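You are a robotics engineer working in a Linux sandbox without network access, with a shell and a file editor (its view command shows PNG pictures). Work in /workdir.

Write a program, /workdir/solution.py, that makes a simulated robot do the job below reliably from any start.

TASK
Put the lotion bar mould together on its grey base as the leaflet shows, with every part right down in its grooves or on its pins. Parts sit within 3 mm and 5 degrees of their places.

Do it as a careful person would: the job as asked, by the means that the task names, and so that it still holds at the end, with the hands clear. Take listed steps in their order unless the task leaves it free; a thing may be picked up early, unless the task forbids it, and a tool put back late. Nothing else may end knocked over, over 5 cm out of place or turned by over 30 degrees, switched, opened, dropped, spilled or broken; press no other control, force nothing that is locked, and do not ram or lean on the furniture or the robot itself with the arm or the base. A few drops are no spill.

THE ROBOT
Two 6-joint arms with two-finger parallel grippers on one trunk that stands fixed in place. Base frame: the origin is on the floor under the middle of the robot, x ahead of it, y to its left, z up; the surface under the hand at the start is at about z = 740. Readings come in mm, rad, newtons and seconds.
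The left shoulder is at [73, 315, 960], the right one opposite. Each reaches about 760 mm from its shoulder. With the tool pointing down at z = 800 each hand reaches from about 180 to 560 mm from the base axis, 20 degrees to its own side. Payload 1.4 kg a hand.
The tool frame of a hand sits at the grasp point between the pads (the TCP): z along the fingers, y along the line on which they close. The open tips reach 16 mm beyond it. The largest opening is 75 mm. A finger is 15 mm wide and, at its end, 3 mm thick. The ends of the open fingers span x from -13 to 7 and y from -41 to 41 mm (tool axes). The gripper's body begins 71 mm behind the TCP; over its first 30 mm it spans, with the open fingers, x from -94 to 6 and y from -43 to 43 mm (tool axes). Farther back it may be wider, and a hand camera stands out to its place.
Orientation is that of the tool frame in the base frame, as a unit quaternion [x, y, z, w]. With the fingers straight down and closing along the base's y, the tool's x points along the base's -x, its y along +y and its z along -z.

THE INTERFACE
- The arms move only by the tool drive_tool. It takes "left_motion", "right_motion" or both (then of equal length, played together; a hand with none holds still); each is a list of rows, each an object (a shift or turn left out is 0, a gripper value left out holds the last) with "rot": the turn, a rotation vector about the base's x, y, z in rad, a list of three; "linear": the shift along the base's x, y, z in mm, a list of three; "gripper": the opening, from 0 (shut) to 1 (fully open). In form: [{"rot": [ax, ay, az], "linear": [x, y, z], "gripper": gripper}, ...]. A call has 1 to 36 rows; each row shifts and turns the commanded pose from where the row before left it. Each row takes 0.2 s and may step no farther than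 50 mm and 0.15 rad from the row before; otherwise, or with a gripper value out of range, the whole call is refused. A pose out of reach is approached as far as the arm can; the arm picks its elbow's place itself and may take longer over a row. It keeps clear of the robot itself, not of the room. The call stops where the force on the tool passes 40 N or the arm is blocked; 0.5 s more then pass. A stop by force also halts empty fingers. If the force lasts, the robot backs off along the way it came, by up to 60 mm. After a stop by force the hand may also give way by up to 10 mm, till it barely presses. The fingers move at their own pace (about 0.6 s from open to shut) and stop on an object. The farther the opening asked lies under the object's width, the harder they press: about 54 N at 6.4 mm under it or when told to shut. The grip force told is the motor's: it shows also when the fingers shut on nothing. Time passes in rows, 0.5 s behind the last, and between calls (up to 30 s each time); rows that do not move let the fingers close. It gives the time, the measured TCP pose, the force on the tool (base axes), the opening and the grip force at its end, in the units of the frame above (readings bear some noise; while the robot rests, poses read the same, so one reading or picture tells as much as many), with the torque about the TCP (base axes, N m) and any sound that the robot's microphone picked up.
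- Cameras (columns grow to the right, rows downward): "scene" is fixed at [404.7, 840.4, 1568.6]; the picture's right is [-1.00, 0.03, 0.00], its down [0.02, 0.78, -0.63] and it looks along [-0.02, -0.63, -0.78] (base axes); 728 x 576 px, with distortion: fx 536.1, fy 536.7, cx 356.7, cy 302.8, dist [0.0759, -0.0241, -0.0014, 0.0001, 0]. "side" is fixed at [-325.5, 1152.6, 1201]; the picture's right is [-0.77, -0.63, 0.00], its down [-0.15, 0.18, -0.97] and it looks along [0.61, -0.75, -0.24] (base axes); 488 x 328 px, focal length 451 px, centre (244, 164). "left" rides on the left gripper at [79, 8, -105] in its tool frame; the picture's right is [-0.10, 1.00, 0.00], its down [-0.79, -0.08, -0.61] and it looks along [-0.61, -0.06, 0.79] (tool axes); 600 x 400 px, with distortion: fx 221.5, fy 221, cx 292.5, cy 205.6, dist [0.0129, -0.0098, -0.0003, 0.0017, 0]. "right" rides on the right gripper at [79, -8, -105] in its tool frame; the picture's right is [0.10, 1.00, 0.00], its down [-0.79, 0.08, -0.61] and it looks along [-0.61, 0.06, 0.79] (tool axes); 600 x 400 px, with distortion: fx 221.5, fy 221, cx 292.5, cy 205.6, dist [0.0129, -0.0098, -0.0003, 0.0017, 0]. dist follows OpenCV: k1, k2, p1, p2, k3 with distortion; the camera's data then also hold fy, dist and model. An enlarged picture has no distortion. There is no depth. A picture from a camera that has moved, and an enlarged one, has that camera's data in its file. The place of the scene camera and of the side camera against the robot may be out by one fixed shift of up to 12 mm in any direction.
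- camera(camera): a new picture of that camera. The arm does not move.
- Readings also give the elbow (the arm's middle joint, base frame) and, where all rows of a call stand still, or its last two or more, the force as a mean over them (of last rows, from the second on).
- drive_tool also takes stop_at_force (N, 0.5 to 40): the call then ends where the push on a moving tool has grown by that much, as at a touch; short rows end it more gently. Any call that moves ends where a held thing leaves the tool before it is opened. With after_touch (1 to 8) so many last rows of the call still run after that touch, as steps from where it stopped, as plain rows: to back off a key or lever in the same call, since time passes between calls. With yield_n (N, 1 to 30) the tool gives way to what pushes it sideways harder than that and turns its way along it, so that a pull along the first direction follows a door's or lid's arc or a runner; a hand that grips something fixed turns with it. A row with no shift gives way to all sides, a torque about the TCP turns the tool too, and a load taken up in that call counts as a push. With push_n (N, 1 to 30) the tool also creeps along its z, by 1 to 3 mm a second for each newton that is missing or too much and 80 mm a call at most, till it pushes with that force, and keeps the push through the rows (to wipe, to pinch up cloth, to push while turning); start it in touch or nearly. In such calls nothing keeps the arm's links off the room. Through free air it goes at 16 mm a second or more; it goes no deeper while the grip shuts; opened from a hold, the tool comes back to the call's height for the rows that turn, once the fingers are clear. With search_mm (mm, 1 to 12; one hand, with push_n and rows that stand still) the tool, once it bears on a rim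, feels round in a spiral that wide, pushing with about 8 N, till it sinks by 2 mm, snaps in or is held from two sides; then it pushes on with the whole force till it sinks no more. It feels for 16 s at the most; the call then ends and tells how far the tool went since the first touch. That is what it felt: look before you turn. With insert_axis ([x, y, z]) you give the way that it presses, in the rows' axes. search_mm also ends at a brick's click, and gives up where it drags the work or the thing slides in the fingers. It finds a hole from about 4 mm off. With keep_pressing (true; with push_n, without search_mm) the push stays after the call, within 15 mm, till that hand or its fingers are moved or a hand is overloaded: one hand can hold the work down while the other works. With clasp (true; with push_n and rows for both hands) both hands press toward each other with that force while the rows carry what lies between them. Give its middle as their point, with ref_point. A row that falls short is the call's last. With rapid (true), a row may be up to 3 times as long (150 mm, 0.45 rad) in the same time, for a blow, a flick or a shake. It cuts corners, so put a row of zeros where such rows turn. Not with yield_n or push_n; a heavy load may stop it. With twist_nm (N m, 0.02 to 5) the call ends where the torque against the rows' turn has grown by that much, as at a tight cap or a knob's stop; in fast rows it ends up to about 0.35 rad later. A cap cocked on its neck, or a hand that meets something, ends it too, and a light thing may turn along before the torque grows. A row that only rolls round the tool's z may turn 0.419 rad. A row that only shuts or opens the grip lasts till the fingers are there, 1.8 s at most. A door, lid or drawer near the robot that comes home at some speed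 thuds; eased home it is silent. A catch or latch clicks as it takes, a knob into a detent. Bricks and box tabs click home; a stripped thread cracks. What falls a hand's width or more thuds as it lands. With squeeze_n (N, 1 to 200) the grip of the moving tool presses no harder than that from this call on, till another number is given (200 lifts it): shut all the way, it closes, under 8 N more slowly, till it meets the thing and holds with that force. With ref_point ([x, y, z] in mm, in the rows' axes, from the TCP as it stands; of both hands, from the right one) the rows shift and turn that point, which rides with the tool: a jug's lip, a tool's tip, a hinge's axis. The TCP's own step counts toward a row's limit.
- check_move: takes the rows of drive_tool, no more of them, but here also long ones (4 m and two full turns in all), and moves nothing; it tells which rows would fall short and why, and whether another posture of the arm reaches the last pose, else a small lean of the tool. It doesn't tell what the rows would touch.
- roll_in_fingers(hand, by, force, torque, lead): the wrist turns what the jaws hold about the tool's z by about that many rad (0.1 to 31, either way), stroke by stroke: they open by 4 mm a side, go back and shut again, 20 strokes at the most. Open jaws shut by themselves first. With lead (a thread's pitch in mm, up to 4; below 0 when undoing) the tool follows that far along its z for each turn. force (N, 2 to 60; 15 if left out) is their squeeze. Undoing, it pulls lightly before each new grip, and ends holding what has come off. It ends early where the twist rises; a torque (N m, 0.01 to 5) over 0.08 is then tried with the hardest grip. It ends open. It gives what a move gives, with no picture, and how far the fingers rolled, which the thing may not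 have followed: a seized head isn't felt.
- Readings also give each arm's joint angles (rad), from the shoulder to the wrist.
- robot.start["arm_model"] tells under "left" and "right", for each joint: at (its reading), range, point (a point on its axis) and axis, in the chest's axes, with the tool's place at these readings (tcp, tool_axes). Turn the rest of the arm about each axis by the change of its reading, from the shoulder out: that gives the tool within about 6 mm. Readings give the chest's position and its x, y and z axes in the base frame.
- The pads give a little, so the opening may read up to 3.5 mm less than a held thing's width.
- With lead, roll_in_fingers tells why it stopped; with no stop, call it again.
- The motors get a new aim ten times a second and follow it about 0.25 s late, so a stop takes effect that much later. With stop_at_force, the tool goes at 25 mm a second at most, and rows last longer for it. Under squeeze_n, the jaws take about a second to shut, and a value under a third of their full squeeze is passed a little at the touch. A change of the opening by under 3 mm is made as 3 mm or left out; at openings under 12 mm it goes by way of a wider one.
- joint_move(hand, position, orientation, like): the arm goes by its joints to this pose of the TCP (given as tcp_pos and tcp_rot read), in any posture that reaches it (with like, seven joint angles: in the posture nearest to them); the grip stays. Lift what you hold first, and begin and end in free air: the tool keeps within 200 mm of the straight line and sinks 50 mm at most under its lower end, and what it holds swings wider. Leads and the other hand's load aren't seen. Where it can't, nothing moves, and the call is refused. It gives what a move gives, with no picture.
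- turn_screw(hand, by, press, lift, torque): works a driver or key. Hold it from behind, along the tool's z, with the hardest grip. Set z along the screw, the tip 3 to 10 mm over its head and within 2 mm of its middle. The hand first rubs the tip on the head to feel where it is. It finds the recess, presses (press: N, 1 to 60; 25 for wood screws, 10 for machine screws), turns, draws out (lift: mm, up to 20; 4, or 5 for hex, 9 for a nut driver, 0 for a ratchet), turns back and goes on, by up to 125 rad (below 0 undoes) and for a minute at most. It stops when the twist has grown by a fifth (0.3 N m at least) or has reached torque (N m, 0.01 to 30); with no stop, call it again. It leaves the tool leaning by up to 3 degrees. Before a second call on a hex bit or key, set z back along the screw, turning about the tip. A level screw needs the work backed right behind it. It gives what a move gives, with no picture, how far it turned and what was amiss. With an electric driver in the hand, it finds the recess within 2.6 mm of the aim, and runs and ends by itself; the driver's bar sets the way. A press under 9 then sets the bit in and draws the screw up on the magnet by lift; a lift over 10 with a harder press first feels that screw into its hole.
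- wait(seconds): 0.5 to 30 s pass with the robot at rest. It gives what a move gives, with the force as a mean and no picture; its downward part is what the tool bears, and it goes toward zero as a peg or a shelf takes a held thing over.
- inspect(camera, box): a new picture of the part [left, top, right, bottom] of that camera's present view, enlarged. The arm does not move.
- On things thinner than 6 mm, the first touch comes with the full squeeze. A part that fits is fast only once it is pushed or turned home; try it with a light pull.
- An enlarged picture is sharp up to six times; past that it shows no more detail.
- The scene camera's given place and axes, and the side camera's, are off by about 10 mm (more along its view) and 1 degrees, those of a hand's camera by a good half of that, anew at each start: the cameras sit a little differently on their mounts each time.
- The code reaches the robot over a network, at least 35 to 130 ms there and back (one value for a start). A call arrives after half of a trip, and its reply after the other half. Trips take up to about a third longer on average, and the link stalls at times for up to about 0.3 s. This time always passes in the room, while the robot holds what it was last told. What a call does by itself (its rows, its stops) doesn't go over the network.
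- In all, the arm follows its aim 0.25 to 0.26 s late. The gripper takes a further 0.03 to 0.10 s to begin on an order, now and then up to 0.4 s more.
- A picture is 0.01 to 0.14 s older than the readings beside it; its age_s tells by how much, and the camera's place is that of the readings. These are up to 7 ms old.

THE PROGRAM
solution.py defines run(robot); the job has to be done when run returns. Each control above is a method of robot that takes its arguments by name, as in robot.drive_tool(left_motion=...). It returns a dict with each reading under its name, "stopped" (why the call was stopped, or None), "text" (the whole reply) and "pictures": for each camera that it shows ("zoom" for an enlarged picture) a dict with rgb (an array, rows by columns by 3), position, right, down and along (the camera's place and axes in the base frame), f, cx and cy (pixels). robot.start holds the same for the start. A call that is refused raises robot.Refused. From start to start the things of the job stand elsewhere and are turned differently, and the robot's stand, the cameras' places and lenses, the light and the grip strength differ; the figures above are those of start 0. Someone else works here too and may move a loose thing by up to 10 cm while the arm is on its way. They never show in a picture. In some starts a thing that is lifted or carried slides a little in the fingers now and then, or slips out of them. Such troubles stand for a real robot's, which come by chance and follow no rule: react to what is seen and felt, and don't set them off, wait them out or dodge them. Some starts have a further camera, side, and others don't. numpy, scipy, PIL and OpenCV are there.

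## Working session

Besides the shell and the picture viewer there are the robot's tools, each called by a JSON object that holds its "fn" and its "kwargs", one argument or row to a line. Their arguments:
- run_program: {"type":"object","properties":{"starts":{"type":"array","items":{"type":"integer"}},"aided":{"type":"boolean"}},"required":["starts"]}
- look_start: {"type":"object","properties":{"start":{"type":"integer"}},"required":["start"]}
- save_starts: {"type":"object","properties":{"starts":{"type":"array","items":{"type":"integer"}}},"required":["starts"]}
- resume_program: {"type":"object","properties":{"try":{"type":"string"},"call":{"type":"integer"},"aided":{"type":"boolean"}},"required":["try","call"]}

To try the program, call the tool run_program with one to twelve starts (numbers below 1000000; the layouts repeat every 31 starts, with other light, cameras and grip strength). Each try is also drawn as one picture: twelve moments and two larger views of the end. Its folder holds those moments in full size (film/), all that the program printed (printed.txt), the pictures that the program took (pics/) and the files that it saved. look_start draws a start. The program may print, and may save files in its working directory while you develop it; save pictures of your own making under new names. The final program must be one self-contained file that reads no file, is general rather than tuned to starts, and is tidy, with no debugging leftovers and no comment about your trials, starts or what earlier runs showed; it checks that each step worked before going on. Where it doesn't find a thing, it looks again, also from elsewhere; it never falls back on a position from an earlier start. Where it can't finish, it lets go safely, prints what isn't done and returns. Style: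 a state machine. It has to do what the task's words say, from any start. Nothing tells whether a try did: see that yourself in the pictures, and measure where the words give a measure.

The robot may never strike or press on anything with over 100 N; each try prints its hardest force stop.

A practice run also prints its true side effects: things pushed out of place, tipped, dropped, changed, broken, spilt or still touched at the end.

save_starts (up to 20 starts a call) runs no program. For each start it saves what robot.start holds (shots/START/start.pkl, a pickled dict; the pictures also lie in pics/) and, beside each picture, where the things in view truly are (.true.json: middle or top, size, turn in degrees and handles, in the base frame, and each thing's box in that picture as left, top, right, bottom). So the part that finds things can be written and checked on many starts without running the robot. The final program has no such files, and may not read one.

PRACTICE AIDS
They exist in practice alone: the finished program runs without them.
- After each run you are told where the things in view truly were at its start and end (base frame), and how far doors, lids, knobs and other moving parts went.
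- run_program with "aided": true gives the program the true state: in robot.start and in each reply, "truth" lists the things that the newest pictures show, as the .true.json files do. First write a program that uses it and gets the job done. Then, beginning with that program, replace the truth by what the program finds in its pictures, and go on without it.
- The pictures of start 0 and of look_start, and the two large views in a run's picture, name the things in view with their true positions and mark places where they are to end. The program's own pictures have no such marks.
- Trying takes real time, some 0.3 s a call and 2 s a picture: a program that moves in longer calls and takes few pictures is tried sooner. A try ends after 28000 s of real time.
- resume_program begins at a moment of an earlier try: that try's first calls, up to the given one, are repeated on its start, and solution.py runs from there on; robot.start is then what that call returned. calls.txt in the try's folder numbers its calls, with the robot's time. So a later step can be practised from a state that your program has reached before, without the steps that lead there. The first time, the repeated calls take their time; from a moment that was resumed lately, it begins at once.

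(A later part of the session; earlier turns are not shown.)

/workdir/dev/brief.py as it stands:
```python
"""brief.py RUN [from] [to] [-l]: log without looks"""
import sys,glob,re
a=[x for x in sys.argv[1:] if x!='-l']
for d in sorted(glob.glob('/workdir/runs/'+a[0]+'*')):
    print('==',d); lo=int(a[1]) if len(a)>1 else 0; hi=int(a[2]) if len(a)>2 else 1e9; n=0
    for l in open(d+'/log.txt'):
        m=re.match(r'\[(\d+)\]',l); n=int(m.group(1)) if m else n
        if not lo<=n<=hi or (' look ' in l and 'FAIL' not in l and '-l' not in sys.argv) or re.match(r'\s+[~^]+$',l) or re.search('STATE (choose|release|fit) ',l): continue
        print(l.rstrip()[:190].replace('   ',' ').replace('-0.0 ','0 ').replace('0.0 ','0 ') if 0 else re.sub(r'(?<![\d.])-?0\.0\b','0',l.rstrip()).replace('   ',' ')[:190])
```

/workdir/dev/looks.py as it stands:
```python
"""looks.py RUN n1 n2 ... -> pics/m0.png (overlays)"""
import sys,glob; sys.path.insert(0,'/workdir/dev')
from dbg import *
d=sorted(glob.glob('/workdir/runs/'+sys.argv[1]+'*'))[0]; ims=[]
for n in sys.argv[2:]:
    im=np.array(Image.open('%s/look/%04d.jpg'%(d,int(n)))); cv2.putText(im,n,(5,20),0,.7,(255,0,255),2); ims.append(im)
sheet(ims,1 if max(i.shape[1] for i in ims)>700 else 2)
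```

{"fn": "run_program", "kwargs": {
  "starts": [0,1,3,6,7,8,13,19,20,24],
  "aided": true
}}

```text
start 0: the program ran to its end; ended at 1381 s after 1375 calls; force stops 0; side effects: mould divider2 is still touched; picture: runs/024_start0/film.png
truly, at the start (base frame, mm): corner post middle [424.0, 472.0, 782.0], turned -90.0 degrees; corner post middle [424.0, 424.0, 782.0], turned -90.0 degrees; corner post middle [480.0, 472.0, 782.0], turned -90.0 degrees; corner post middle [480.0, 424.0, 782.0], turned -90.0 degrees; mould wall middle [452.0, 374.0, 770.0], turned 0.0 degrees; mould wall middle [535.0, 543.0, 767.0], turned -88.0 degrees; mould wall middle [452.0, 276.0, 770.0], turned 0.0 degrees; mould wall middle [499.0, 229.0, 770.0], turned -2.0 degrees; teal divider middle [452.0, -67.0, 770.0], turned 0.0 degrees; teal divider middle [452.0, -163.0, 770.0], turned 0.0 degrees; pink divider middle [452.0, -115.0, 770.0], turned 0.0 degrees; pink divider middle [452.0, -211.0, 770.0], turned 0.0 degrees; lock bar middle [452.0, -261.0, 762.0], turned 0.0 degrees; lock bar middle [452.0, -311.0, 762.0], turned 0.0 degrees
truly, at the end (base frame, mm): corner post middle [324.0, 169.0, 790.0], turned -93.0 degrees; corner post middle [490.0, -12.0, 790.0], turned -93.0 degrees; corner post middle [498.0, 162.0, 790.0], turned -93.0 degrees; corner post middle [316.0, -5.0, 790.0], turned -93.0 degrees; mould wall middle [320.0, 82.0, 790.0], turned -92.0 degrees; mould wall middle [403.0, -9.0, 790.0], turned 178.0 degrees; mould wall middle [411.0, 166.0, 790.0], turned -2.0 degrees; mould wall middle [494.0, 75.0, 790.0], turned -93.0 degrees; teal divider middle [434.0, 78.0, 790.0], turned 87.0 degrees; teal divider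 middle [380.0, 80.0, 790.0], turned 87.0 degrees; pink divider middle [409.0, 106.0, 790.0], turned -2.0 degrees; pink divider middle [406.0, 52.0, 790.0], turned -2.0 degrees; lock bar middle [494.0, 75.0, 816.0], turned 88.0 degrees; lock bar middle [320.0, 83.0, 816.0], turned 87.0 degrees; mould base middle [407.0, 79.0, 759.0], turned -93.0 degrees; mould kit board middle [437.0, 80.0, 750.0], turned -90.0 degrees
Trouble in state fit: the wall does not go right down
Trouble in state fit: the move was stopped: stopped in row 7 (right hand): the held thing left the tool; the commanded pose is now the measured one
Trouble in state fit: the move was stopped: stopped in row 6 (left hand): the held thing left the tool; the commanded pose is now the measured one
Trouble in state give_up: the lock bar is not where it was
Not done: 1 of 2 lock bars are not in place.
calls 1375 state None seated 13 real 2274 {'inspect': 573, 'drive_tool': 1493}

start 1: the program ran to its end; ended at 1683 s after 1480 calls; force stops 0; side effects: none; picture: runs/024_start1/film.png
truly, at the start (base frame, mm): corner post middle [474.0, 372.0, 782.0], turned -90.0 degrees; corner post middle [474.0, 324.0, 782.0], turned -90.0 degrees; corner post middle [530.0, 372.0, 782.0], turned -90.0 degrees; corner post middle [530.0, 324.0, 782.0], turned -90.0 degrees; mould wall middle [502.0, 274.0, 770.0], turned 0.0 degrees; mould wall middle [502.0, 225.0, 770.0], turned 0.0 degrees; mould wall middle [502.0, 176.0, 770.0], turned 0.0 degrees; mould wall middle [502.0, 127.0, 770.0], turned 0.0 degrees; teal divider middle [502.0, -167.0, 770.0], turned 0.0 degrees; teal divider middle [502.0, -263.0, 770.0], turned 0.0 degrees; pink divider middle [502.0, -215.0, 770.0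], turned 0.0 degrees; pink divider middle [502.0, -311.0, 770.0], turned 0.0 degrees; lock bar middle [502.0, -361.0, 762.0], turned 0.0 degrees; lock bar middle [502.0, -411.0, 762.0], turned 0.0 degrees; mould base middle [502.0, -20.0, 759.0], turned -90.0 degrees; mould kit board middle [487.0, -20.0, 750.0], turned -90.0 degrees
truly, at the end (base frame, mm): corner post middle [308.0, -108.0, 790.0], turned -180.0 degrees; corner post middle [483.0, -108.0, 790.0], turned -90.0 degrees; corner post middle [309.0, 67.0, 790.0], turned -90.0 degrees; corner post middle [483.0, 67.0, 790.0], turned -90.0 degrees; mould wall middle [308.0, -20.0, 790.0], turned -90.0 degrees; mould wall middle [395.0, 67.0, 790.0], turned 0.0 degrees; mould wall middle [395.0, -108.0, 790.0], turned 0.0 degrees; mould wall middle [483.0, -20.0, 790.0], turned -90.0 degrees; teal divider middle [422.0, -20.0, 790.0], turned 90.0 degrees; teal divider middle [368.0, -20.0, 790.0], turned 90.0 degrees; pink divider middle [402.0, 150.0, 770.0], turned 0.0 degrees; pink divider middle [502.0, -311.0, 770.0], turned 0.0 degrees; lock bar middle [502.0, -361.0, 762.0], turned 0.0 degrees; lock bar middle [502.0, -411.0, 762.0], turned 0.0 degrees
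Trouble in state fit: the pink divider does not go right down
Trouble in state fit: the pink divider does not go right down
Trouble in state fit: the pink divider does not go right down
Trouble in state fit: the pink divider does not go right down
Trouble in state fit: the pink divider does not go right down
Not done: 2 of 2 pink dividers are not in place.
Not done: 2 of 2 lock bars are not in place.
calls 1480 state None seated 10 real 4218 {'inspect': 747, 'drive_tool': 3333}

start 3: the program ran to its end; ended at 1578 s after 1444 calls; force stops 0; side effects: none; picture: runs/024_start3/film.png
truly, at the start (base frame, mm): corner post middle [524.0, 472.0, 782.0], turned -90.0 degrees; corner post middle [524.0, 424.0, 782.0], turned -90.0 degrees; corner post middle [580.0, 472.0, 782.0], turned -90.0 degrees; corner post middle [580.0, 424.0, 782.0], turned -90.0 degrees; mould wall middle [552.0, 374.0, 770.0], turned 0.0 degrees; mould wall middle [487.0, 571.0, 761.0], turned 144.0 degrees; mould wall middle [552.0, 276.0, 770.0], turned 0.0 degrees; mould wall middle [491.0, 213.0, 770.0], turned 177.0 degrees; teal divider middle [552.0, -67.0, 770.0], turned 0.0 degrees; teal divider middle [552.0, -163.0, 770.0], turned 0.0 degrees; pink divider middle [552.0, -115.0, 770.0], turned 0.0 degrees; pink divider middle [552.0, -211.0, 770.0], turned 0.0 degrees; lock bar middle [552.0, -261.0, 762.0], turned 0.0 degrees; lock bar middle [552.0, -311.0, 762.0], turned 0.0 degrees
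truly, at the end (base frame, mm): corner post middle [466.0, -8.0, 790.0], turned -90.0 degrees; corner post middle [640.0, -6.0, 790.0], turned -90.0 degrees; corner post middle [640.0, 168.0, 790.0], turned -90.0 degrees; corner post middle [465.0, 167.0, 790.0], turned -90.0 degrees; mould wall middle [553.0, 168.0, 790.0], turned 0.0 degrees; mould wall middle [466.0, 80.0, 790.0], turned 91.0 degrees; mould wall middle [553.0, -7.0, 790.0], turned 0.0 degrees; mould wall middle [640.0, 81.0, 790.0], turned 90.0 degrees; teal divider middle [579.0, 80.0, 790.0], turned 90.0 degrees; teal divider middle [526.0, 80.0, 790.0], turned 90.0 degrees; pink divider middle [552.0, 108.0, 790.0], turned 1.0 degrees; pink divider middle [552.0, 54.0, 790.0], turned 1.0 degrees; lock bar middle [640.0, 81.0, 816.0], turned 90.0 degrees; lock bar middle [465.0, 80.0, 816.0], turned 90.0 degrees
Trouble in state release: the wall is not where it was
Trouble in state fit: the far end of the pink divider does not go in
Trouble in state fit: the pink divider does not go right down
Trouble in state fit: the far end of the pink divider does not go in
Trouble in state fit: the pink divider does not go right down
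Trouble in state fit: the far end of the pink divider does not go in
Trouble in state fit: the far end of the pink divider does not go in
Trouble in state fit: the far end of the pink divider does not go in
Trouble in state release: the pink divider is not where it was
The mould is put together.
calls 1444 state None seated 14 real 3351 {'inspect': 747, 'drive_tool': 2370}

start 6: the program ran to its end; ended at 668 s after 707 calls; force stops 0; side effects: none; picture: runs/024_start6/film.png
truly, at the start (base frame, mm): corner post middle [474.0, 422.0, 782.0], turned -90.0 degrees; corner post middle [474.0, 374.0, 782.0], turned -90.0 degrees; corner post middle [530.0, 422.0, 782.0], turned -90.0 degrees; corner post middle [530.0, 374.0, 782.0], turned -90.0 degrees; mould wall middle [502.0, 324.0, 770.0], turned 0.0 degrees; mould wall middle [540.0, 523.0, 761.0], turned 174.0 degrees; mould wall middle [502.0, 226.0, 770.0], turned 0.0 degrees; mould wall middle [534.0, 172.0, 770.0], turned 167.0 degrees; teal divider middle [502.0, -117.0, 770.0], turned 0.0 degrees; teal divider middle [502.0, -213.0, 770.0], turned 0.0 degrees; pink divider middle [502.0, -165.0, 770.0], turned 0.0 degrees; pink divider middle [502.0, -261.0, 770.0], turned 0.0 degrees; lock bar middle [502.0, -311.0, 762.0], turned 0.0 degrees; lock bar middle [502.0, -361.0, 762.0], turned 0.0 degrees
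truly, at the end (base frame, mm): corner post middle [588.0, 116.0, 790.0], turned -90.0 degrees; corner post middle [588.0, -58.0, 790.0], turned -90.0 degrees; corner post middle [414.0, 116.0, 790.0], turned -90.0 degrees; corner post middle [414.0, -58.0, 790.0], turned -90.0 degrees; mould wall middle [501.0, 116.0, 790.0], turned 0.0 degrees; mould wall middle [413.0, 29.0, 790.0], turned 90.0 degrees; mould wall middle [501.0, -58.0, 790.0], turned 0.0 degrees; mould wall middle [588.0, 29.0, 790.0], turned 90.0 degrees; teal divider middle [528.0, 29.0, 790.0], turned 90.0 degrees; teal divider middle [474.0, 29.0, 790.0], turned 90.0 degrees; pink divider middle [500.0, 56.0, 790.0], turned 0.0 degrees; pink divider middle [501.0, 2.0, 790.0], turned 0.0 degrees; lock bar middle [588.0, 29.0, 816.0], turned 90.0 degrees; lock bar middle [414.0, 29.0, 816.0], turned 90.0 degrees
Trouble in state release: the corner post is not where it was
The mould is put together.
calls 707 state None seated 14 real 1171 {'inspect': 314, 'drive_tool': 760}

start 7: the program ran to its end; ended at 1800 s after 1571 calls; force stops 0; side effects: none; picture: runs/024_start7/film.png
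truly, at the start (base frame, mm): corner post middle [424.0, 522.0, 782.0], turned -90.0 degrees; corner post middle [424.0, 474.0, 782.0], turned -90.0 degrees; corner post middle [480.0, 522.0, 782.0], turned -90.0 degrees; corner post middle [480.0, 474.0, 782.0], turned -90.0 degrees; mould wall middle [452.0, 424.0, 770.0], turned 0.0 degrees; mould wall middle [452.0, 375.0, 770.0], turned 0.0 degrees; mould wall middle [452.0, 326.0, 770.0], turned 0.0 degrees; mould wall middle [452.0, 277.0, 770.0], turned 0.0 degrees; teal divider middle [452.0, -17.0, 770.0], turned 0.0 degrees; teal divider middle [452.0, -113.0, 770.0], turned 0.0 degrees; pink divider middle [452.0, -65.0, 770.0], turned 0.0 degrees; pink divider middle [452.0, -161.0, 770.0], turned 0.0 degrees; lock bar middle [452.0, -211.0, 762.0], turned 0.0 degrees; lock bar middle [452.0, -261.0, 762.0], turned 0.0 degrees; mould base middle [452.0, 130.0, 759.0], turned -90.0 degrees; mould kit board middle [437.0, 130.0, 750.0], turned -90.0 degrees
truly, at the end (base frame, mm): corner post middle [328.0, 217.0, 790.0], turned -93.0 degrees; corner post middle [494.0, 34.0, 790.0], turned -93.0 degrees; corner post middle [502.0, 209.0, 790.0], turned -93.0 degrees; corner post middle [320.0, 43.0, 790.0], turned -93.0 degrees; mould wall middle [407.0, 38.0, 790.0], turned -3.0 degrees; mould wall middle [324.0, 129.0, 790.0], turned -92.0 degrees; mould wall middle [499.0, 121.0, 790.0], turned -93.0 degrees; mould wall middle [416.0, 213.0, 790.0], turned -2.0 degrees; teal divider middle [439.0, 123.0, 790.0], turned -93.0 degrees; teal divider middle [385.0, 126.0, 790.0], turned 87.0 degrees; pink divider middle [358.0, -44.0, 770.0], turned 0.0 degrees; pink divider middle [453.0,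 -162.0, 770.0], turned 0.0 degrees; lock bar middle [453.0, -212.0, 762.0], turned 0.0 degrees; lock bar middle [453.0, -262.0, 762.0], turned 0.0 degrees
Trouble in state fit: the pink divider does not go right down
Trouble in state fit: the pink divider does not go right down
Trouble in state fit: the pink divider does not go right down
Trouble in state fit: the pink divider does not go right down
Trouble in state fit: the pink divider does not go right down
Trouble in state fit: the far end of the pink divider does not go in
Trouble in state fit: the pink divider does not go right down
Trouble in state fit: the far end of the pink divider does not go in
Trouble in state fit: the far end of the pink divider does not go in
Trouble in state fit: the far end of the pink divider does not go in
Trouble in state fit: the pink divider does not go right down
Trouble in state fit: the far end of the pink divider does not go in
Not done: 2 of 2 pink dividers are not in place.
Not done: 2 of 2 lock bars are not in place.
calls 1571 state None seated 10 real 4728 {'inspect': 870, 'drive_tool': 3651}

start 8: the program ran to its end; ended at 768 s after 804 calls; force stops 0; side effects: none; picture: runs/024_start8/film.png
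truly, at the start (base frame, mm): corner post middle [524.0, 372.0, 782.0], turned -90.0 degrees; corner post middle [524.0, 324.0, 782.0], turned -90.0 degrees; corner post middle [580.0, 372.0, 782.0], turned -90.0 degrees; corner post middle [580.0, 324.0, 782.0], turned -90.0 degrees; mould wall middle [552.0, 274.0, 770.0], turned 0.0 degrees; mould wall middle [676.0, 382.0, 770.0], turned 35.0 degrees; mould wall middle [552.0, 176.0, 770.0], turned 0.0 degrees; mould wall middle [552.0, 127.0, 770.0], turned 0.0 degrees; teal divider middle [552.0, -167.0, 770.0], turned 0.0 degrees; teal divider middle [552.0, -263.0, 770.0], turned 0.0 degrees; pink divider middle [552.0, -215.0, 770.0], turned 0.0 degrees; pink divider middle [552.0, -311.0, 770.0], turned 0.0 degrees; lock bar middle [552.0, -361.0, 762.0], turned 0.0 degrees; lock bar middle [552.0, -411.0, 762.0], turned 0.0 degrees
truly, at the end (base frame, mm): corner post middle [463.0, -107.0, 790.0], turned 180.0 degrees; corner post middle [637.0, -107.0, 790.0], turned -90.0 degrees; corner post middle [463.0, 68.0, 790.0], turned -90.0 degrees; corner post middle [638.0, 67.0, 790.0], turned -90.0 degrees; mould wall middle [550.0, 68.0, 790.0], turned 0.0 degrees; mould wall middle [463.0, -19.0, 790.0], turned -90.0 degrees; mould wall middle [549.0, -107.0, 790.0], turned 0.0 degrees; mould wall middle [638.0, -19.0, 790.0], turned -90.0 degrees; teal divider middle [577.0, -20.0, 790.0], turned 90.0 degrees; teal divider middle [523.0, -19.0, 790.0], turned 90.0 degrees; pink divider middle [550.0, 8.0, 790.0], turned 0.0 degrees; pink divider middle [550.0, -46.0, 790.0], turned 0.0 degrees; lock bar middle [637.0, -20.0, 816.0], turned 90.0 degrees; lock bar middle [463.0, -20.0, 816.0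], turned 90.0 degrees
Trouble in state release: the wall is not where it was
The mould is put together.
calls 804 state None seated 14 real 1326 {'inspect': 335, 'drive_tool': 848}

start 13: the program ran to its end; ended at 824 s after 868 calls; force stops 0; side effects: none; picture: runs/024_start13/film.png
truly, at the start (base frame, mm): corner post middle [474.0, 222.0, 782.0], turned -90.0 degrees; corner post middle [474.0, 174.0, 782.0], turned -90.0 degrees; corner post middle [530.0, 222.0, 782.0], turned -90.0 degrees; corner post middle [530.0, 174.0, 782.0], turned -90.0 degrees; mould wall middle [502.0, 124.0, 770.0], turned 0.0 degrees; mould wall middle [406.0, 51.0, 770.0], turned 11.0 degrees; mould wall middle [585.0, -45.0, 770.0], turned -179.0 degrees; mould wall middle [404.0, -16.0, 770.0], turned -3.0 degrees; teal divider middle [502.0, -317.0, 770.0], turned 0.0 degrees; teal divider middle [502.0, -413.0, 770.0], turned 0.0 degrees; pink divider middle [502.0, -365.0, 770.0], turned 0.0 degrees; pink divider middle [502.0, -461.0, 770.0], turned 0.0 degrees; lock bar middle [502.0, -511.0, 762.0], turned 0.0 degrees; lock bar middle [502.0, -561.0, 762.0], turned 0.0 degrees
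truly, at the end (base frame, mm): corner post middle [587.0, -260.0, 790.0], turned -91.0 degrees; corner post middle [413.0, -256.0, 790.0], turned -92.0 degrees; corner post middle [417.0, -82.0, 790.0], turned -92.0 degrees; corner post middle [591.0, -86.0, 790.0], turned -91.0 degrees; mould wall middle [589.0, -174.0, 790.0], turned 89.0 degrees; mould wall middle [415.0, -169.0, 790.0], turned 89.0 degrees; mould wall middle [501.0, -258.0, 790.0], turned 178.0 degrees; mould wall middle [504.0, -84.0, 790.0], turned -2.0 degrees; teal divider middle [529.0, -172.0, 790.0], turned 89.0 degrees; teal divider middle [475.0, -170.0, 790.0], turned 89.0 degrees; pink divider middle [502.0, -144.0, 790.0], turned -2.0 degrees; pink divider middle [501.0, -198.0, 790.0], turned -2.0 degrees; lock bar middle [589.0, -174.0, 816.0], turned 89.0 degrees; lock bar middle [415.0, -169.0, 816.0], turned 89.0 degrees
Trouble in state pick: the corner post is not where it was
The mould is put together.
calls 868 state None seated 14 real 1423 {'inspect': 455, 'drive_tool': 848}

start 19: the program ran to its end; ended at 724 s after 763 calls; force stops 0; side effects: none; picture: runs/024_start19/film.png
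truly, at the start (base frame, mm): corner post middle [524.0, 322.0, 782.0], turned -90.0 degrees; corner post middle [524.0, 274.0, 782.0], turned -90.0 degrees; corner post middle [580.0, 322.0, 782.0], turned -90.0 degrees; corner post middle [580.0, 274.0, 782.0], turned -90.0 degrees; mould wall middle [552.0, 224.0, 770.0], turned 0.0 degrees; mould wall middle [552.0, 175.0, 770.0], turned 0.0 degrees; mould wall middle [552.0, 126.0, 770.0], turned 0.0 degrees; mould wall middle [552.0, 77.0, 770.0], turned 0.0 degrees; teal divider middle [552.0, -217.0, 770.0], turned 0.0 degrees; teal divider middle [552.0, -313.0, 770.0], turned 0.0 degrees; pink divider middle [552.0, -265.0, 770.0], turned 0.0 degrees; pink divider middle [552.0, -361.0, 770.0], turned 0.0 degrees; lock bar middle [552.0, -411.0, 762.0], turned 0.0 degrees; lock bar middle [552.0, -461.0, 762.0], turned 0.0 degrees
truly, at the end (base frame, mm): corner post middle [641.0, 17.0, 790.0], turned -91.0 degrees; corner post middle [639.0, -157.0, 790.0], turned -91.0 degrees; corner post middle [467.0, 19.0, 790.0], turned -90.0 degrees; corner post middle [465.0, -155.0, 790.0], turned 179.0 degrees; mould wall middle [466.0, -68.0, 790.0], turned -91.0 degrees; mould wall middle [554.0, 18.0, 790.0], turned -1.0 degrees; mould wall middle [640.0, -71.0, 790.0], turned -91.0 degrees; mould wall middle [552.0, -157.0, 790.0], turned -1.0 degrees; teal divider middle [580.0, -70.0, 790.0], turned 89.0 degrees; teal divider middle [526.0, -69.0, 790.0], turned 89.0 degrees; pink divider middle [553.0, -42.0, 790.0], turned -1.0 degrees; pink divider middle [553.0, -96.0, 790.0], turned -1.0 degrees; lock bar middle [640.0, -71.0, 816.0], turned 89.0 degrees; lock bar middle [465.0, -68.0,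 816.0], turned 89.0 degrees
The mould is put together.
calls 763 state None seated 14 real 1213 {'inspect': 334, 'drive_tool': 774}

start 20: the program ran to its end; ended at 712 s after 718 calls; force stops 0; side effects: none; picture: runs/024_start20/film.png
truly, at the start (base frame, mm): corner post middle [474.0, 522.0, 782.0], turned -90.0 degrees; corner post middle [474.0, 474.0, 782.0], turned -90.0 degrees; corner post middle [530.0, 522.0, 782.0], turned -90.0 degrees; corner post middle [530.0, 474.0, 782.0], turned -90.0 degrees; mould wall middle [502.0, 424.0, 770.0], turned 0.0 degrees; mould wall middle [453.0, 384.0, 770.0], turned -178.0 degrees; mould wall middle [502.0, 326.0, 770.0], turned 0.0 degrees; mould wall middle [502.0, 277.0, 770.0], turned 0.0 degrees; teal divider middle [502.0, -17.0, 770.0], turned 0.0 degrees; teal divider middle [502.0, -113.0, 770.0], turned 0.0 degrees; pink divider middle [502.0, -65.0, 770.0], turned 0.0 degrees; pink divider middle [502.0, -161.0, 770.0], turned 0.0 degrees; lock bar middle [502.0, -211.0, 762.0], turned 0.0 degrees; lock bar middle [502.0, -261.0, 762.0], turned 0.0 degrees
truly, at the end (base frame, mm): corner post middle [413.0, 39.0, 790.0], turned -89.0 degrees; corner post middle [588.0, 42.0, 790.0], turned -89.0 degrees; corner post middle [585.0, 216.0, 790.0], turned -89.0 degrees; corner post middle [411.0, 213.0, 790.0], turned -89.0 degrees; mould wall middle [501.0, 40.0, 790.0], turned 1.0 degrees; mould wall middle [412.0, 126.0, 790.0], turned 91.0 degrees; mould wall middle [498.0, 215.0, 790.0], turned 1.0 degrees; mould wall middle [587.0, 129.0, 790.0], turned -89.0 degrees; teal divider middle [527.0, 128.0, 790.0], turned -89.0 degrees; teal divider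 middle [473.0, 127.0, 790.0], turned 91.0 degrees; pink divider middle [499.0, 155.0, 790.0], turned 1.0 degrees; pink divider middle [500.0, 100.0, 790.0], turned 1.0 degrees; lock bar middle [586.0, 129.0, 816.0], turned 91.0 degrees; lock bar middle [412.0, 126.0, 816.0], turned 91.0 degrees
The mould is put together.
calls 718 state None seated 14 real 1271 {'inspect': 341, 'drive_tool': 834}

start 24: the program ran to its end; ended at 1824 s after 1492 calls; force stops 0; side effects: none; picture: runs/024_start24/film.png
truly, at the start (base frame, mm): corner post middle [424.0, 522.0, 782.0], turned -90.0 degrees; corner post middle [424.0, 474.0, 782.0], turned -90.0 degrees; corner post middle [480.0, 522.0, 782.0], turned -90.0 degrees; corner post middle [480.0, 474.0, 782.0], turned -90.0 degrees; mould wall middle [452.0, 424.0, 770.0], turned 0.0 degrees; mould wall middle [580.0, 492.0, 770.0], turned -87.0 degrees; mould wall middle [452.0, 326.0, 770.0], turned 0.0 degrees; mould wall middle [452.0, 277.0, 770.0], turned 0.0 degrees; teal divider middle [452.0, -17.0, 770.0], turned 0.0 degrees; teal divider middle [452.0, -113.0, 770.0], turned 0.0 degrees; pink divider middle [452.0, -65.0, 770.0], turned 0.0 degrees; pink divider middle [452.0, -161.0, 770.0], turned 0.0 degrees; lock bar middle [452.0, -211.0, 762.0], turned 0.0 degrees; lock bar middle [452.0, -261.0, 762.0], turned 0.0 degrees
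truly, at the end (base frame, mm): corner post middle [312.0, 216.0, 790.0], turned -91.0 degrees; corner post middle [484.0, 39.0, 790.0], turned -91.0 degrees; corner post middle [486.0, 214.0, 790.0], turned -90.0 degrees; corner post middle [310.0, 41.0, 790.0], turned -91.0 degrees; mould wall middle [398.0, 40.0, 790.0], turned -1.0 degrees; mould wall middle [486.0, 126.0, 790.0], turned 89.0 degrees; mould wall middle [311.0, 129.0, 790.0], turned -90.0 degrees; mould wall middle [399.0, 215.0, 790.0], turned 0.0 degrees; teal divider middle [425.0, 127.0, 790.0], turned -91.0 degrees; teal divider middle [371.0, 128.0, 790.0], turned 90.0 degrees; pink divider middle [355.0, -43.0, 770.0], turned 0.0 degrees; pink divider middle [453.0, -161.0, 770.0], turned 0.0 degrees; lock bar middle [453.0, -211.0, 762.0], turned 0.0 degrees; lock bar middle [453.0, -261.0, 762.0], turned 0.0 degrees
Trouble in state fit: the pink divider does not go right down
Trouble in state fit: the far end of the pink divider does not go in
Trouble in state fit: the pink divider does not go right down
Trouble in state fit: the pink divider does not go right down
Trouble in state fit: the pink divider does not go right down
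Trouble in state fit: the pink divider does not go right down
Trouble in state fit: the pink divider does not go right down
Trouble in state fit: the pink divider does not go right down
Trouble in state fit: the pink divider does not go right down
Trouble in state fit: the pink divider does not go right down
Trouble in state fit: the pink divider does not go right down
Trouble in state fit: the pink divider does not go right down
Not done: 2 of 2 pink dividers are not in place.
Not done: 2 of 2 lock bars are not in place.
calls 1492 state None seated 10 real 4974 {'inspect': 588, 'drive_tool': 4220}
```

```bash
cd /workdir; for s in 0 1 3 6 7 8 13 19 20 24; do echo == $s; grep "STATE pick.*\(pink\|teal\)" runs/024_start$s/log.txt | head -4 | cut -c1-220; done
```

```text
== 0
[487] STATE pick t=608 real=1052 right teal divider at (-0.0 -147.4 0.2 | -0.0 0.0 -0.0) seat (27.0 0.0 20.0 | 0.0 0.0 90.0) cost 4 approach (-20.2 0.0 39.9 | 0.0 -29.0 0.0) open 18 depth 17
[582] STATE pick t=692 real=1227 right teal divider at (-0.0 -243.3 0.2 | -0.1 0.1 -0.1) seat (-27.0 0.0 20.0 | 0.0 0.0 90.0) cost 1 approach (-17.2 0.0 40.8 | 0.0 -18.0 0.0) open 18 depth 17
[628] STATE pick t=735 real=1294 right pink divider at (-0.1 -195.5 0.2 | -0.0 0.1 0.1) seat (0.0 27.0 20.0 | 0.0 0.0 0.0) cost 9 approach (-9.2 0.0 41.9 | 0.0 -29.0 0.0) open 18 depth 15
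[684] STATE pick t=786 real=1368 right pink divider at (-0.1 -291.2 0.0 | 0.0 0.0 -0.0) seat (0.0 -27.0 20.0 | 0.0 0.0 0.0) cost 2 approach (-7.9 0.0 42.3 | 0.0 -24.0 0.0) open 18 depth 15
== 1
[433] STATE pick t=426 real=717 right teal divider at (-0.1 -147.2 0.2 | 0.0 0.1 -0.1) seat (27.0 0.0 20.0 | 0.0 0.0 90.0) cost 0 approach (-15.6 0.0 41.0 | 0.0 -12.0 0.0) open 18 depth 17
[474] STATE pick t=470 real=795 right teal divider at (-0.2 -243.1 0.2 | -0.1 0.1 -0.1) seat (-27.0 0.0 20.0 | 0.0 0.0 90.0) cost 0 approach (-15.6 0.0 41.0 | 0.0 -12.0 0.0) open 18 depth 17
[526] STATE pick t=515 real=868 right pink divider at (-0.2 -195.2 0.2 | -0.0 0.0 0.0) seat (0.0 27.0 20.0 | 0.0 0.0 0.0) cost 0 approach (-4.6 0.0 43.0 | 0.0 -12.0 0.0) open 18 depth 15
[655] STATE pick t=688 real=1408 left pink divider at (-105.6 28.0 23.5 | -0.2 0.1 -0.0) seat (0.0 27.0 20.0 | 0.0 0.0 0.0) cost 0 approach (-4.6 0.0 43.0 | 0.0 -12.0 0.0) open 18 depth 15
== 3
[481] STATE pick t=568 real=898 right teal divider at (-0.1 -147.2 0.1 | -0.1 0.1 -0.1) seat (27.0 0.0 20.0 | 0.0 0.0 90.0) cost 7 approach (-46.2 0.0 39.9 | 0.0 -29.0 0.0) open 18 depth 17
[528] STATE pick t=620 real=978 right teal divider at (-0.1 -243.3 -0.0 | -0.2 0.1 -0.1) seat (-27.0 0.0 20.0 | 0.0 0.0 90.0) cost 2 approach (-18.9 0.0 40.3 | 0.0 -24.0 0.0) open 18 depth 17
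[583] STATE pick t=671 real=1069 right pink divider at (-0.3 -195.2 0.1 | -0.0 0.1 -0.0) seat (0.0 27.0 20.0 | 0.0 0.0 0.0) cost 12 approach (-9.2 0.0 41.9 | 0.0 -29.0 0.0) open 18 depth 15
[1205] STATE pick t=1354 real=2917 right pink divider at (-83.6 -163.8 0.0 | -0.1 -0.4 -180.0) seat (0.0 27.0 20.0 | 0.0 0.0 0.0) cost 12 approach (9.2 -0.0 41.9 | 45.1 -0.0 174.3) open 18 depth 15
== 6
[415] STATE pick t=405 real=659 right teal divider at (-0.3 -147.1 0.2 | -0.2 0.0 0.1) seat (27.0 0.0 20.0 | 0.0 0.0 90.0) cost 0 approach (-17.2 0.0 40.8 | 0.0 -18.0 0.0) open 18 depth 17
[456] STATE pick t=447 real=732 right teal divider at (-0.2 -243.1 0.1 | -0.2 0.0 -0.0) seat (-27.0 0.0 20.0 | 0.0 0.0 90.0) cost 0 approach (-15.6 0.0 41.0 | 0.0 -12.0 0.0) open 18 depth 17
[499] STATE pick t=486 real=799 right pink divider at (-0.2 -195.2 0.2 | -0.1 0.0 -0.0) seat (0.0 27.0 20.0 | 0.0 0.0 0.0) cost 1 approach (-6.2 0.0 42.8 | 0.0 -18.0 0.0) open 18 depth 15
[542] STATE pick t=523 real=871 right pink divider at (-0.0 -291.1 0.0 | -0.1 0.1 -0.0) seat (0.0 -27.0 20.0 | 0.0 0.0 0.0) cost 0 approach (-4.6 0.0 43.0 | 0.0 -12.0 0.0) open 18 depth 15
== 7
[413] STATE pick t=452 real=741 left teal divider at (0.1 -147.3 0.2 | -0.1 0.0 0.1) seat (27.0 0.0 20.0 | 0.0 0.0 90.0) cost 1 approach (-17.2 0.0 40.8 | 0.0 -18.0 0.0) open 18 depth 17
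[456] STATE pick t=495 real=826 right teal divider at (-0.1 -243.5 0.1 | -0.2 0.1 -0.1) seat (-27.0 0.0 20.0 | 0.0 0.0 90.0) cost 3 approach (-20.2 0.0 39.9 | 0.0 -29.0 0.0) open 18 depth 17
[503] STATE pick t=542 real=906 left pink divider at (-0.2 -195.4 0.2 | -0.0 0.1 0.1) seat (0.0 27.0 20.0 | 0.0 0.0 0.0) cost 4 approach (-9.2 0.0 41.9 | 0.0 -29.0 0.0) open 18 depth 15
[550] STATE pick t=594 real=1020 left pink divider at (-44.2 24.3 21.9 | 0.1 -0.5 -2.5) seat (0.0 27.0 20.0 | 0.0 0.0 0.0) cost 0 approach (-4.6 0.0 43.0 | 0.0 -12.0 0.0) open 18 depth 15
== 8
[461] STATE pick t=473 real=750 right teal divider at (-0.1 -147.1 0.1 | -0.0 0.1 -0.0) seat (27.0 0.0 20.0 | 0.0 0.0 90.0) cost 2 approach (-18.9 0.0 40.3 | 0.0 -24.0 0.0) open 18 depth 17
[505] STATE pick t=516 real=821 right teal divider at (-0.3 -243.0 0.1 | -0.1 0.0 -0.1) seat (-27.0 0.0 20.0 | 0.0 0.0 90.0) cost 0 approach (-17.2 0.0 40.8 | 0.0 -18.0 0.0) open 18 depth 17
[557] STATE pick t=558 real=890 right pink divider at (-0.4 -195.0 0.2 | 0.0 0.0 -0.1) seat (0.0 27.0 20.0 | 0.0 0.0 0.0) cost 2 approach (-7.9 0.0 42.3 | 0.0 -24.0 0.0) open 18 depth 15
[621] STATE pick t=616 real=1025 right pink divider at (-0.5 -290.8 0.0 | 0.0 0.0 -0.1) seat (0.0 -27.0 20.0 | 0.0 0.0 0.0) cost 1 approach (-6.2 0.0 42.8 | 0.0 -18.0 0.0) open 18 depth 15
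== 13
[537] STATE pick t=544 real=882 right teal divider at (-0.1 -147.2 0.1 | -0.0 -0.0 0.0) seat (27.0 0.0 20.0 | 0.0 0.0 90.0) cost 0 approach (-15.6 0.0 41.0 | 0.0 -12.0 0.0) open 18 depth 17
[583] STATE pick t=584 real=950 right teal divider at (-0.2 -243.1 0.2 | -0.1 0.0 -0.0) seat (-27.0 0.0 20.0 | 0.0 0.0 90.0) cost 0 approach (-15.6 0.0 41.0 | 0.0 -12.0 0.0) open 18 depth 17
[626] STATE pick t=622 real=1026 right pink divider at (-0.2 -195.1 0.2 | -0.1 0.0 -0.1) seat (0.0 27.0 20.0 | 0.0 0.0 0.0) cost 0 approach (-4.6 0.0 43.0 | 0.0 -12.0 0.0) open 18 depth 15
[666] STATE pick t=657 real=1102 right pink divider at (-0.2 -290.9 0.1 | -0.1 0.0 -0.1) seat (0.0 -27.0 20.0 | 0.0 0.0 0.0) cost 0 approach (-4.6 0.0 43.0 | 0.0 -12.0 0.0) open 18 depth 15
== 19
[455] STATE pick t=452 real=716 right teal divider at (0.0 -147.3 0.1 | 0.0 0.1 -0.0) seat (27.0 0.0 20.0 | 0.0 0.0 90.0) cost 0 approach (-17.2 0.0 40.8 | 0.0 -18.0 0.0) open 18 depth 17
[499] STATE pick t=495 real=784 right teal divider at (-0.1 -243.2 0.1 | -0.1 0.1 -0.0) seat (-27.0 0.0 20.0 | 0.0 0.0 90.0) cost 0 approach (-17.2 0.0 40.8 | 0.0 -18.0 0.0) open 18 depth 17
[545] STATE pick t=536 real=851 right pink divider at (-0.1 -195.2 0.1 | 0.0 0.1 -0.0) seat (0.0 27.0 20.0 | 0.0 0.0 0.0) cost 0 approach (-6.2 0.0 42.8 | 0.0 -18.0 0.0) open 18 depth 15
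[585] STATE pick t=572 real=914 right pink divider at (-0.1 -291.0 0.0 | -0.0 0.1 -0.1) seat (0.0 -27.0 20.0 | 0.0 0.0 0.0) cost 0 approach (-6.2 0.0 42.8 | 0.0 -18.0 0.0) open 18 depth 15
== 20
[390] STATE pick t=391 real=664 left teal divider at (0.1 -147.1 0.1 | -0.0 0.0 0.0) seat (27.0 0.0 20.0 | 0.0 0.0 90.0) cost 4 approach (-20.2 0.0 39.9 | 0.0 -29.0 0.0) open 18 depth 17
[433] STATE pick t=435 real=751 right teal divider at (-0.1 -243.2 0.1 | -0.2 0.1 -0.1) seat (-27.0 0.0 20.0 | 0.0 0.0 90.0) cost 3 approach (-18.9 0.0 40.3 | 0.0 -24.0 0.0) open 18 depth 17
[477] STATE pick t=481 real=826 left pink divider at (-0.1 -195.2 0.1 | -0.1 0.1 0.0) seat (0.0 27.0 20.0 | 0.0 0.0 0.0) cost 22 approach (-9.2 0.0 41.9 | 0.0 -29.0 0.0) open 18 depth 15
[524] STATE pick t=534 real=925 right pink divider at (-0.0 -291.1 -0.0 | 0.0 0.0 -0.0) seat (0.0 -27.0 20.0 | 0.0 0.0 0.0) cost 6 approach (-9.2 0.0 41.9 | 0.0 -29.0 0.0) open 18 depth 15
== 24
[376] STATE pick t=349 real=596 left teal divider at (-0.0 -147.1 0.2 | -0.0 0.0 0.0) seat (27.0 0.0 20.0 | 0.0 0.0 90.0) cost 1 approach (-17.2 0.0 40.8 | 0.0 -18.0 0.0) open 18 depth 17
[419] STATE pick t=390 real=672 right teal divider at (-0.0 -243.3 0.1 | -0.3 0.1 -0.0) seat (-27.0 0.0 20.0 | 0.0 0.0 90.0) cost 3 approach (-18.9 0.0 40.3 | 0.0 -24.0 0.0) open 18 depth 17
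[463] STATE pick t=432 real=749 left pink divider at (-0.1 -195.2 0.2 | -0.1 0.1 0.0) seat (0.0 27.0 20.0 | 0.0 0.0 0.0) cost 5 approach (-9.2 0.0 41.9 | 0.0 -29.0 0.0) open 18 depth 15
[516] STATE pick t=488 real=876 left pink divider at (-61.1 25.3 23.0 | 0.1 -0.3 -0.6) seat (0.0 27.0 20.0 | 0.0 0.0 0.0) cost 0 approach (-4.6 0.0 43.0 | 0.0 -12.0 0.0) open 18 depth 15
```

```bash
cd /workdir; n=$(grep "STATE pick.*pink" runs/024_start1/log.txt | head -1 | sed 's/\[\([0-9]*\)\].*/\1/'); python3 dev/brief.py 024_start1/ $n $((n+85)) 2>/dev/null || true; sed -i "s#glob.glob('/workdir/runs/'+a\[0\]+'\*')#(glob.glob('/workdir/runs/'+a[0]) or glob.glob('/workdir/runs/'+a[0]+'*'))#" dev/brief.py;  sed -i "s#glob.glob('/workdir/runs/'+sys.argv\[1\]+'\*')#(glob.glob('/workdir/runs/'+sys.argv[1]) or glob.glob('/workdir/runs/'+sys.argv[1]+'*'))#" dev/looks.py; python3 dev/brief.py 024_start1 $n $((n+85))
```

```text
== /workdir/runs/024_start1/calls.txt
== /workdir/runs/024_start1
[526] STATE pick t=515 real=868 right pink divider at (-0.2 -195.2 0.2 | 0 0 0) seat (0 27.0 20.0 | 0 0 0) cost 0 approach (-4.6 0 43.0 | 0 -12.0 0) open 18 depth 15
[539] STATE route t=529 real=887
[545] move to (1.6 0.4 53.1 | 0 -5.0 0.2) got (0.2 -0.8 53.0 | 0 -5.0 0.3) hand (-4.0 -0.1 41.7 | 0.2 -13.8 -0.2) m0.90/120 Fz -0.5
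[548] move to (1.6 0.4 43.6 | 0 -5.0 0.2) got (0.1 -0.4 44.9 | 0 -4.9 0) hand (-4.0 -0.1 41.6 | 0.2 -13.7 -0.2) m0.94/122 Fz 0.2
[551] move to (-0.8 0.4 40.2 | 0 -3.5 0.2) got (-2.2 0 39.0 | -0.3 -3.8 0) hand (-3.9 -0.1 41.4 | 0.2 -13.7 -0.1) m0.93/130 Fz 0.7
[554] move to (-1.4 0.3 35.5 | 0 -0.3 0.2) got (-2.0 0.1 35.0 | 0 -0.7 -0.1) hand (-3.9 -0.1 41.3 | 0.2 -13.7 -0.2) m0.95/139 Fz 1.6
[557] move to (0 0 -3.0 | 0 0 0) got (-1.1 0 4.5 | 0.5 0.1 -0.2) hand (-3.9 0 41.1 | 0.2 -13.6 -0.1) m0.96/106 Fz 4.3
[560] move to (0 0 -0.5 | 0 0 0) got (-1.1 0.2 4.5 | 0.5 0.2 0) hand (-3.8 0 40.9 | 0.2 -13.6 -0.1) m0.96/107 Fz 2.6
[563] move to (0 0 -0.5 | 0 0 0) got (-1.0 0.3 4.4 | 0.3 0.2 0) hand (-3.8 0 40.8 | 0.2 -13.5 -0.1) m0.96/120 Fz 1.8
[566] move to (0 0 -0.6 | 0 0 0) got (-0.9 0.4 4.6 | 0.1 0.2 0.1) hand (-3.8 0 40.6 | 0.2 -13.5 -0.1) m0.98/124 Fz -0.6
[569] move to (0 0 -0.4 | 0 0 0) got (-1.4 0.1 4.5 | 0.3 0.2 -0.2) hand (-3.8 0 40.6 | 0.2 -13.5 -0.1) m0.99/106 Fz 2.0
[572] move to (0 0 -0.5 | 0 0 0) got (-0.7 -0.1 4.2 | 0.5 0.3 -0.1) hand (-3.8 0 40.5 | 0.2 -13.4 -0.1) m0.99/101 Fz 2.5
[575] move to (0 0 -0.8 | 0 0 0) got (-0.9 0.5 4.8 | 0.1 -0.1 0.1) hand (-3.8 0.1 40.4 | 0.2 -13.4 -0.1) m0.99/123 Fz 1.8
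[578] move to (0 0 -0.2 | 0 0 0) got (-0.4 -0.3 3.8 | 0.2 0.5 0) hand (-3.8 0.1 40.3 | 0.2 -13.4 -0.1) m0.99/102 Fz 2.0
[581] move to (0 0 -1.2 | 0 0 0) got (-0.5 0.3 4.5 | 0.4 0.1 0.1) hand (-3.8 0.1 40.3 | 0.2 -13.4 -0.1) m0.96/122 Fz 1.7
[584] move to (0 0 -0.5 | 0 0 0) got (-0.8 0.2 4.8 | 0.4 -0.2 0.1) hand (-3.8 0.1 40.3 | 0.2 -13.4 -0.1) m0.97/117 Fz 1.4
[587] move to (0 0 -0.2 | 0 0 0) got (-0.4 0.1 4.0 | 0.6 0.3 -0.1) hand (-3.8 0.1 40.2 | 0.1 -13.4 -0.1) m0.98/105 Fz 1.8
[590] move to (0 0 -1.0 | 0 0 0) got (-0.8 0.5 4.9 | 0.2 -0.3 0.2) hand (-3.8 0.1 40.2 | 0.1 -13.3 -0.1) m0.99/121 Fz 0.6
[593] move to (0 0 -0.1 | 0 0 0) got (-1.1 0 4.0 | 0.7 0.3 -0.3) hand (-3.8 0.1 40.2 | 0.1 -13.3 -0.1) m0.97/97 Fz 0.9
[596] move to (0 0 -1.0 | 0 0 0) got (-0.3 0.3 3.7 | 0.4 0.4 -0.1) hand (-3.8 0.1 40.1 | 0.1 -13.3 -0.1) m0.98/114 Fz 0.3
[596] PRINT Trouble in state fit: the pink divider does not go right down
[596] STATE recover t=627 real=1259
[598] STATE survey t=630 real=1269
[607] STATE route t=637 real=1289
```

```bash
cd /workdir; python3 dev/brief.py 024_start1 545 566 -l; python3 dev/brief.py 024_start7 503 560;  python3 dev/brief.py 024_start24 463 530; python3 dev/looks.py 024_start1 554 557 563
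```

```text
== /workdir/runs/024_start1
[545] look r  bd0.83/504 ct0.80/31 ct0.77/36 ct0.65/21 wl0.92/159 wl0.98/220 wl0.97/303 wl1.00/28 tr0.62/205 pr0.90/120 tr0.75/351 pr0.98/32 lr0.95/19 tip [-4.  26.1 98.4] w3.4
[545] move to (1.6 0.4 53.1 | 0 -5.0 0.2) got (0.2 -0.8 53.0 | 0 -5.0 0.3) hand (-4.0 -0.1 41.7 | 0.2 -13.8 -0.2) m0.90/120 Fz -0.5
[548] look r  bd0.83/469 ct0.79/30 ct0.86/35 ct0.74/25 wl0.92/107 wl0.98/226 wl0.96/306 wl1.00/42 tr0.55/173 pr0.94/122 tr0.73/360 pr0.98/27 tip [-4.1 26.6 90.2] w3.4
[548] move to (1.6 0.4 43.6 | 0 -5.0 0.2) got (0.1 -0.4 44.9 | 0 -4.9 0) hand (-4.0 -0.1 41.6 | 0.2 -13.7 -0.2) m0.94/122 Fz 0.2
[551] look r  bd0.84/458 ct0.71/28 ct0.86/31 ct0.82/58 wl0.90/100 wl1.00/220 wl0.97/311 wl0.64/81 tr0.55/179 pr0.93/130 tr0.76/362 pr0.97/27 tip [-5.8 27.1 84.3] w3.4
[551] move to (-0.8 0.4 40.2 | 0 -3.5 0.2) got (-2.2 0 39.0 | -0.3 -3.8 0) hand (-3.9 -0.1 41.4 | 0.2 -13.7 -0.1) m0.93/130 Fz 0.7
[554] look r  bd0.85/444 ct0.85/34 ct0.78/25 ct0.87/45 wl0.90/121 wl0.99/225 wl0.97/328 wl1.00/64 tr0.62/202 pr0.95/139 tr0.77/375 pr0.96/25 tip [-4.2 27.1 80.3] w3.4
[554] move to (-1.4 0.3 35.5 | 0 -0.3 0.2) got (-2.0 0.1 35.0 | 0 -0.7 -0.1) hand (-3.9 -0.1 41.3 | 0.2 -13.7 -0.2) m0.95/139 Fz 1.6
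[557] look r  bd0.84/246 ct0.69/11 ct0.86/53 wl0.93/46 wl0.99/186 wl0.97/321 wl0.99/170 tr0.58/193 pr0.96/106 tr0.76/425 pr0.96/19 tip [-3.  26.9 49.6] w3.4
[557] move to (0 0 -3.0 | 0 0 0) got (-1.1 0 4.5 | 0.5 0.1 -0.2) hand (-3.9 0 41.1 | 0.2 -13.6 -0.1) m0.96/106 Fz 4.3
[560] look r  bd0.82/247 ct0.85/54 wl0.95/48 wl0.99/184 wl0.97/324 wl1.00/163 tr0.59/193 pr0.96/107 tr0.77/424 pr0.97/19 tip [-2.9 27.  49.4] w3.4
[560] move to (0 0 -0.5 | 0 0 0) got (-1.1 0.2 4.5 | 0.5 0.2 0) hand (-3.8 0 40.9 | 0.2 -13.6 -0.1) m0.96/107 Fz 2.6
[563] look r  bd0.82/245 ct0.65/11 ct0.82/51 wl0.95/47 wl0.98/184 wl0.94/324 wl1.00/152 tr0.60/198 pr0.96/120 tr0.78/431 pr0.99/19 tip [-2.7 27.2 49.2] w3.4
[563] move to (0 0 -0.5 | 0 0 0) got (-1.0 0.3 4.4 | 0.3 0.2 0) hand (-3.8 0 40.8 | 0.2 -13.5 -0.1) m0.96/120 Fz 1.8
[566] look r  bd0.84/246 ct0.69/13 ct0.84/55 wl0.94/48 wl0.98/186 wl0.96/337 wl1.00/144 tr0.58/198 pr0.98/124 tr0.75/433 pr0.99/20 tip [-2.6 27.5 49.2] w3.4
[566] move to (0 0 -0.6 | 0 0 0) got (-0.9 0.4 4.6 | 0.1 0.2 0.1) hand (-3.8 0 40.6 | 0.2 -13.5 -0.1) m0.98/124 Fz -0.6
== /workdir/runs/024_start7
[503] STATE pick t=542 real=906 left pink divider at (-0.2 -195.4 0.2 | 0 0.1 0.1) seat (0 27.0 20.0 | 0 0 0) cost 4 approach (-9.2 0 41.9 | 0 -29.0 0) open 18 depth 15
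[517] STATE route t=564 real=930
[523] move to (0.9 -0.3 53.1 | 0 -5.0 -0.1) got (0.1 1.0 52.9 | -0.1 -4.9 0) hand (-9.0 -0.1 40.2 | 0.1 -28.9 -0.1) m0.87/162 Fz 3.2
[526] move to (1.0 -0.3 43.6 | 0 -5.0 -0.1) got (0.8 0.4 42.7 | 0 -4.9 0) hand (-8.9 -0.1 40.1 | 0 -28.9 -0.1) m0.90/147 Fz 1.5
[529] move to (-1.3 -0.2 40.2 | 0 -3.5 -0.1) got (-1.2 -0.4 39.5 | 0.1 -3.9 -0.3) hand (-8.9 -0.1 40.0 | 0 -28.9 -0.1) m0.92/139 Fz 0.2
[532] move to (-1.5 -0.1 35.5 | 0 -0.3 -0.2) got (-1.5 -0.5 33.9 | 0.2 -0.8 -0.2) hand (-8.8 -0.1 39.9 | 0 -28.8 -0.1) m0.91/153 Fz -0.6
[535] move to (0 0 -3.0 | 0 0 0) got (1.1 -0.8 21.7 | -0.1 -1.2 -0.1) hand (-8.9 -0.1 39.9 | -0.1 -28.9 -0.1) m0.84/130 Fz 20.0
[538] move to (0 0 16.7 | 0 0 0) got (-0.5 -0.2 13.0 | -0.1 0.1 -0.1) hand (-8.9 -0.1 39.8 | -0.1 -29.0 -0.1) m0.86/104 Fz -3.3
[541] move to (0 0 -3.0 | 0 0 0) got (0.4 -0.4 1.1 | -0.2 -0.3 -0.1) hand (-8.8 -0.1 39.7 | -0.1 -28.9 -0.1) m0.92/74 Fz 3.4
[550] STATE pick t=594 real=1020 left pink divider at (-44.2 24.3 21.9 | 0.1 -0.5 -2.5) seat (0 27.0 20.0 | 0 0 0) cost 0 approach (-4.6 0 43.0 | 0 -12.0 0) open 18 depth 15
== /workdir/runs/024_start24
[463] STATE pick t=432 real=749 left pink divider at (-0.1 -195.2 0.2 | -0.1 0.1 0) seat (0 27.0 20.0 | 0 0 0) cost 5 approach (-9.2 0 41.9 | 0 -29.0 0) open 18 depth 15
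[477] STATE route t=452 real=771
[483] move to (0.6 -0.8 53.1 | 0 -5.0 -0.1) got (-0.1 1.3 50.0 | 0.1 -4.5 0.2) hand (-9.4 0 41.3 | -0.2 -29.0 -0.2) m0.87/125 Fz 0
[486] move to (0.6 -0.8 53.1 | 0 -5.0 -0.1) got (-0.4 -0.4 52.5 | 0.2 -4.7 -0.2) hand (-9.4 0 41.3 | -0.2 -29.0 -0.2) m0.91/144 Fz -1.9
[489] move to (0.6 -0.8 43.6 | 0 -5.0 -0.1) got (0.9 -1.0 44.2 | 0 -4.9 -0.2) hand (-9.4 0 41.2 | -0.2 -29.0 -0.2) m0.88/135 Fz 1.2
[492] move to (-1.8 -0.7 40.2 | 0 -3.5 0) got (-1.0 -1.2 40.7 | 0.1 -3.7 0) hand (-9.3 0 41.1 | -0.2 -29.0 -0.1) m0.90/132 Fz 0
[495] move to (-1.6 -0.7 35.5 | 0 -0.3 0) got (-1.1 -0.8 34.7 | -0.2 -0.8 0.2) hand (-9.2 0 41.1 | -0.2 -29.0 -0.1) m0.91/126 Fz -0.4
[498] move to (0 0 -3.0 | 0 0 0) got (-0.6 -1.1 21.3 | -0.1 0.3 0) hand (-8.2 0 40.4 | -0.3 -30.4 -0.1) m0.91/117 Fz 17.8
[501] move to (0 0 16.3 | 0 0 0) got (-1.1 -0.2 13.6 | -0.1 0.4 0.1) hand (-7.8 -0.1 39.9 | -0.2 -30.4 -0.1) m0.86/87 Fz -1.4
[504] move to (0 0 -3.0 | 0 0 0) got (-1.4 0.2 1.6 | -0.2 0.3 0) hand (-7.4 -0.2 39.4 | -0.2 -30.3 -0.1) m0.99/50 Fz 6.1
[507] move to (0 0 -3.4 | 0 0 0) got (-1.6 0.3 2.0 | 0.2 0.2 -0.4) hand (-7.1 -0.2 39.0 | -0.1 -30.4 -0.1) m0.97/51 Fz 5.0
[516] STATE pick t=488 real=876 left pink divider at (-61.1 25.3 23.0 | 0.1 -0.3 -0.6) seat (0 27.0 20.0 | 0 0 0) cost 0 approach (-4.6 0 43.0 | 0 -12.0 0) open 18 depth 15
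[529] STATE route t=499 real=895
```

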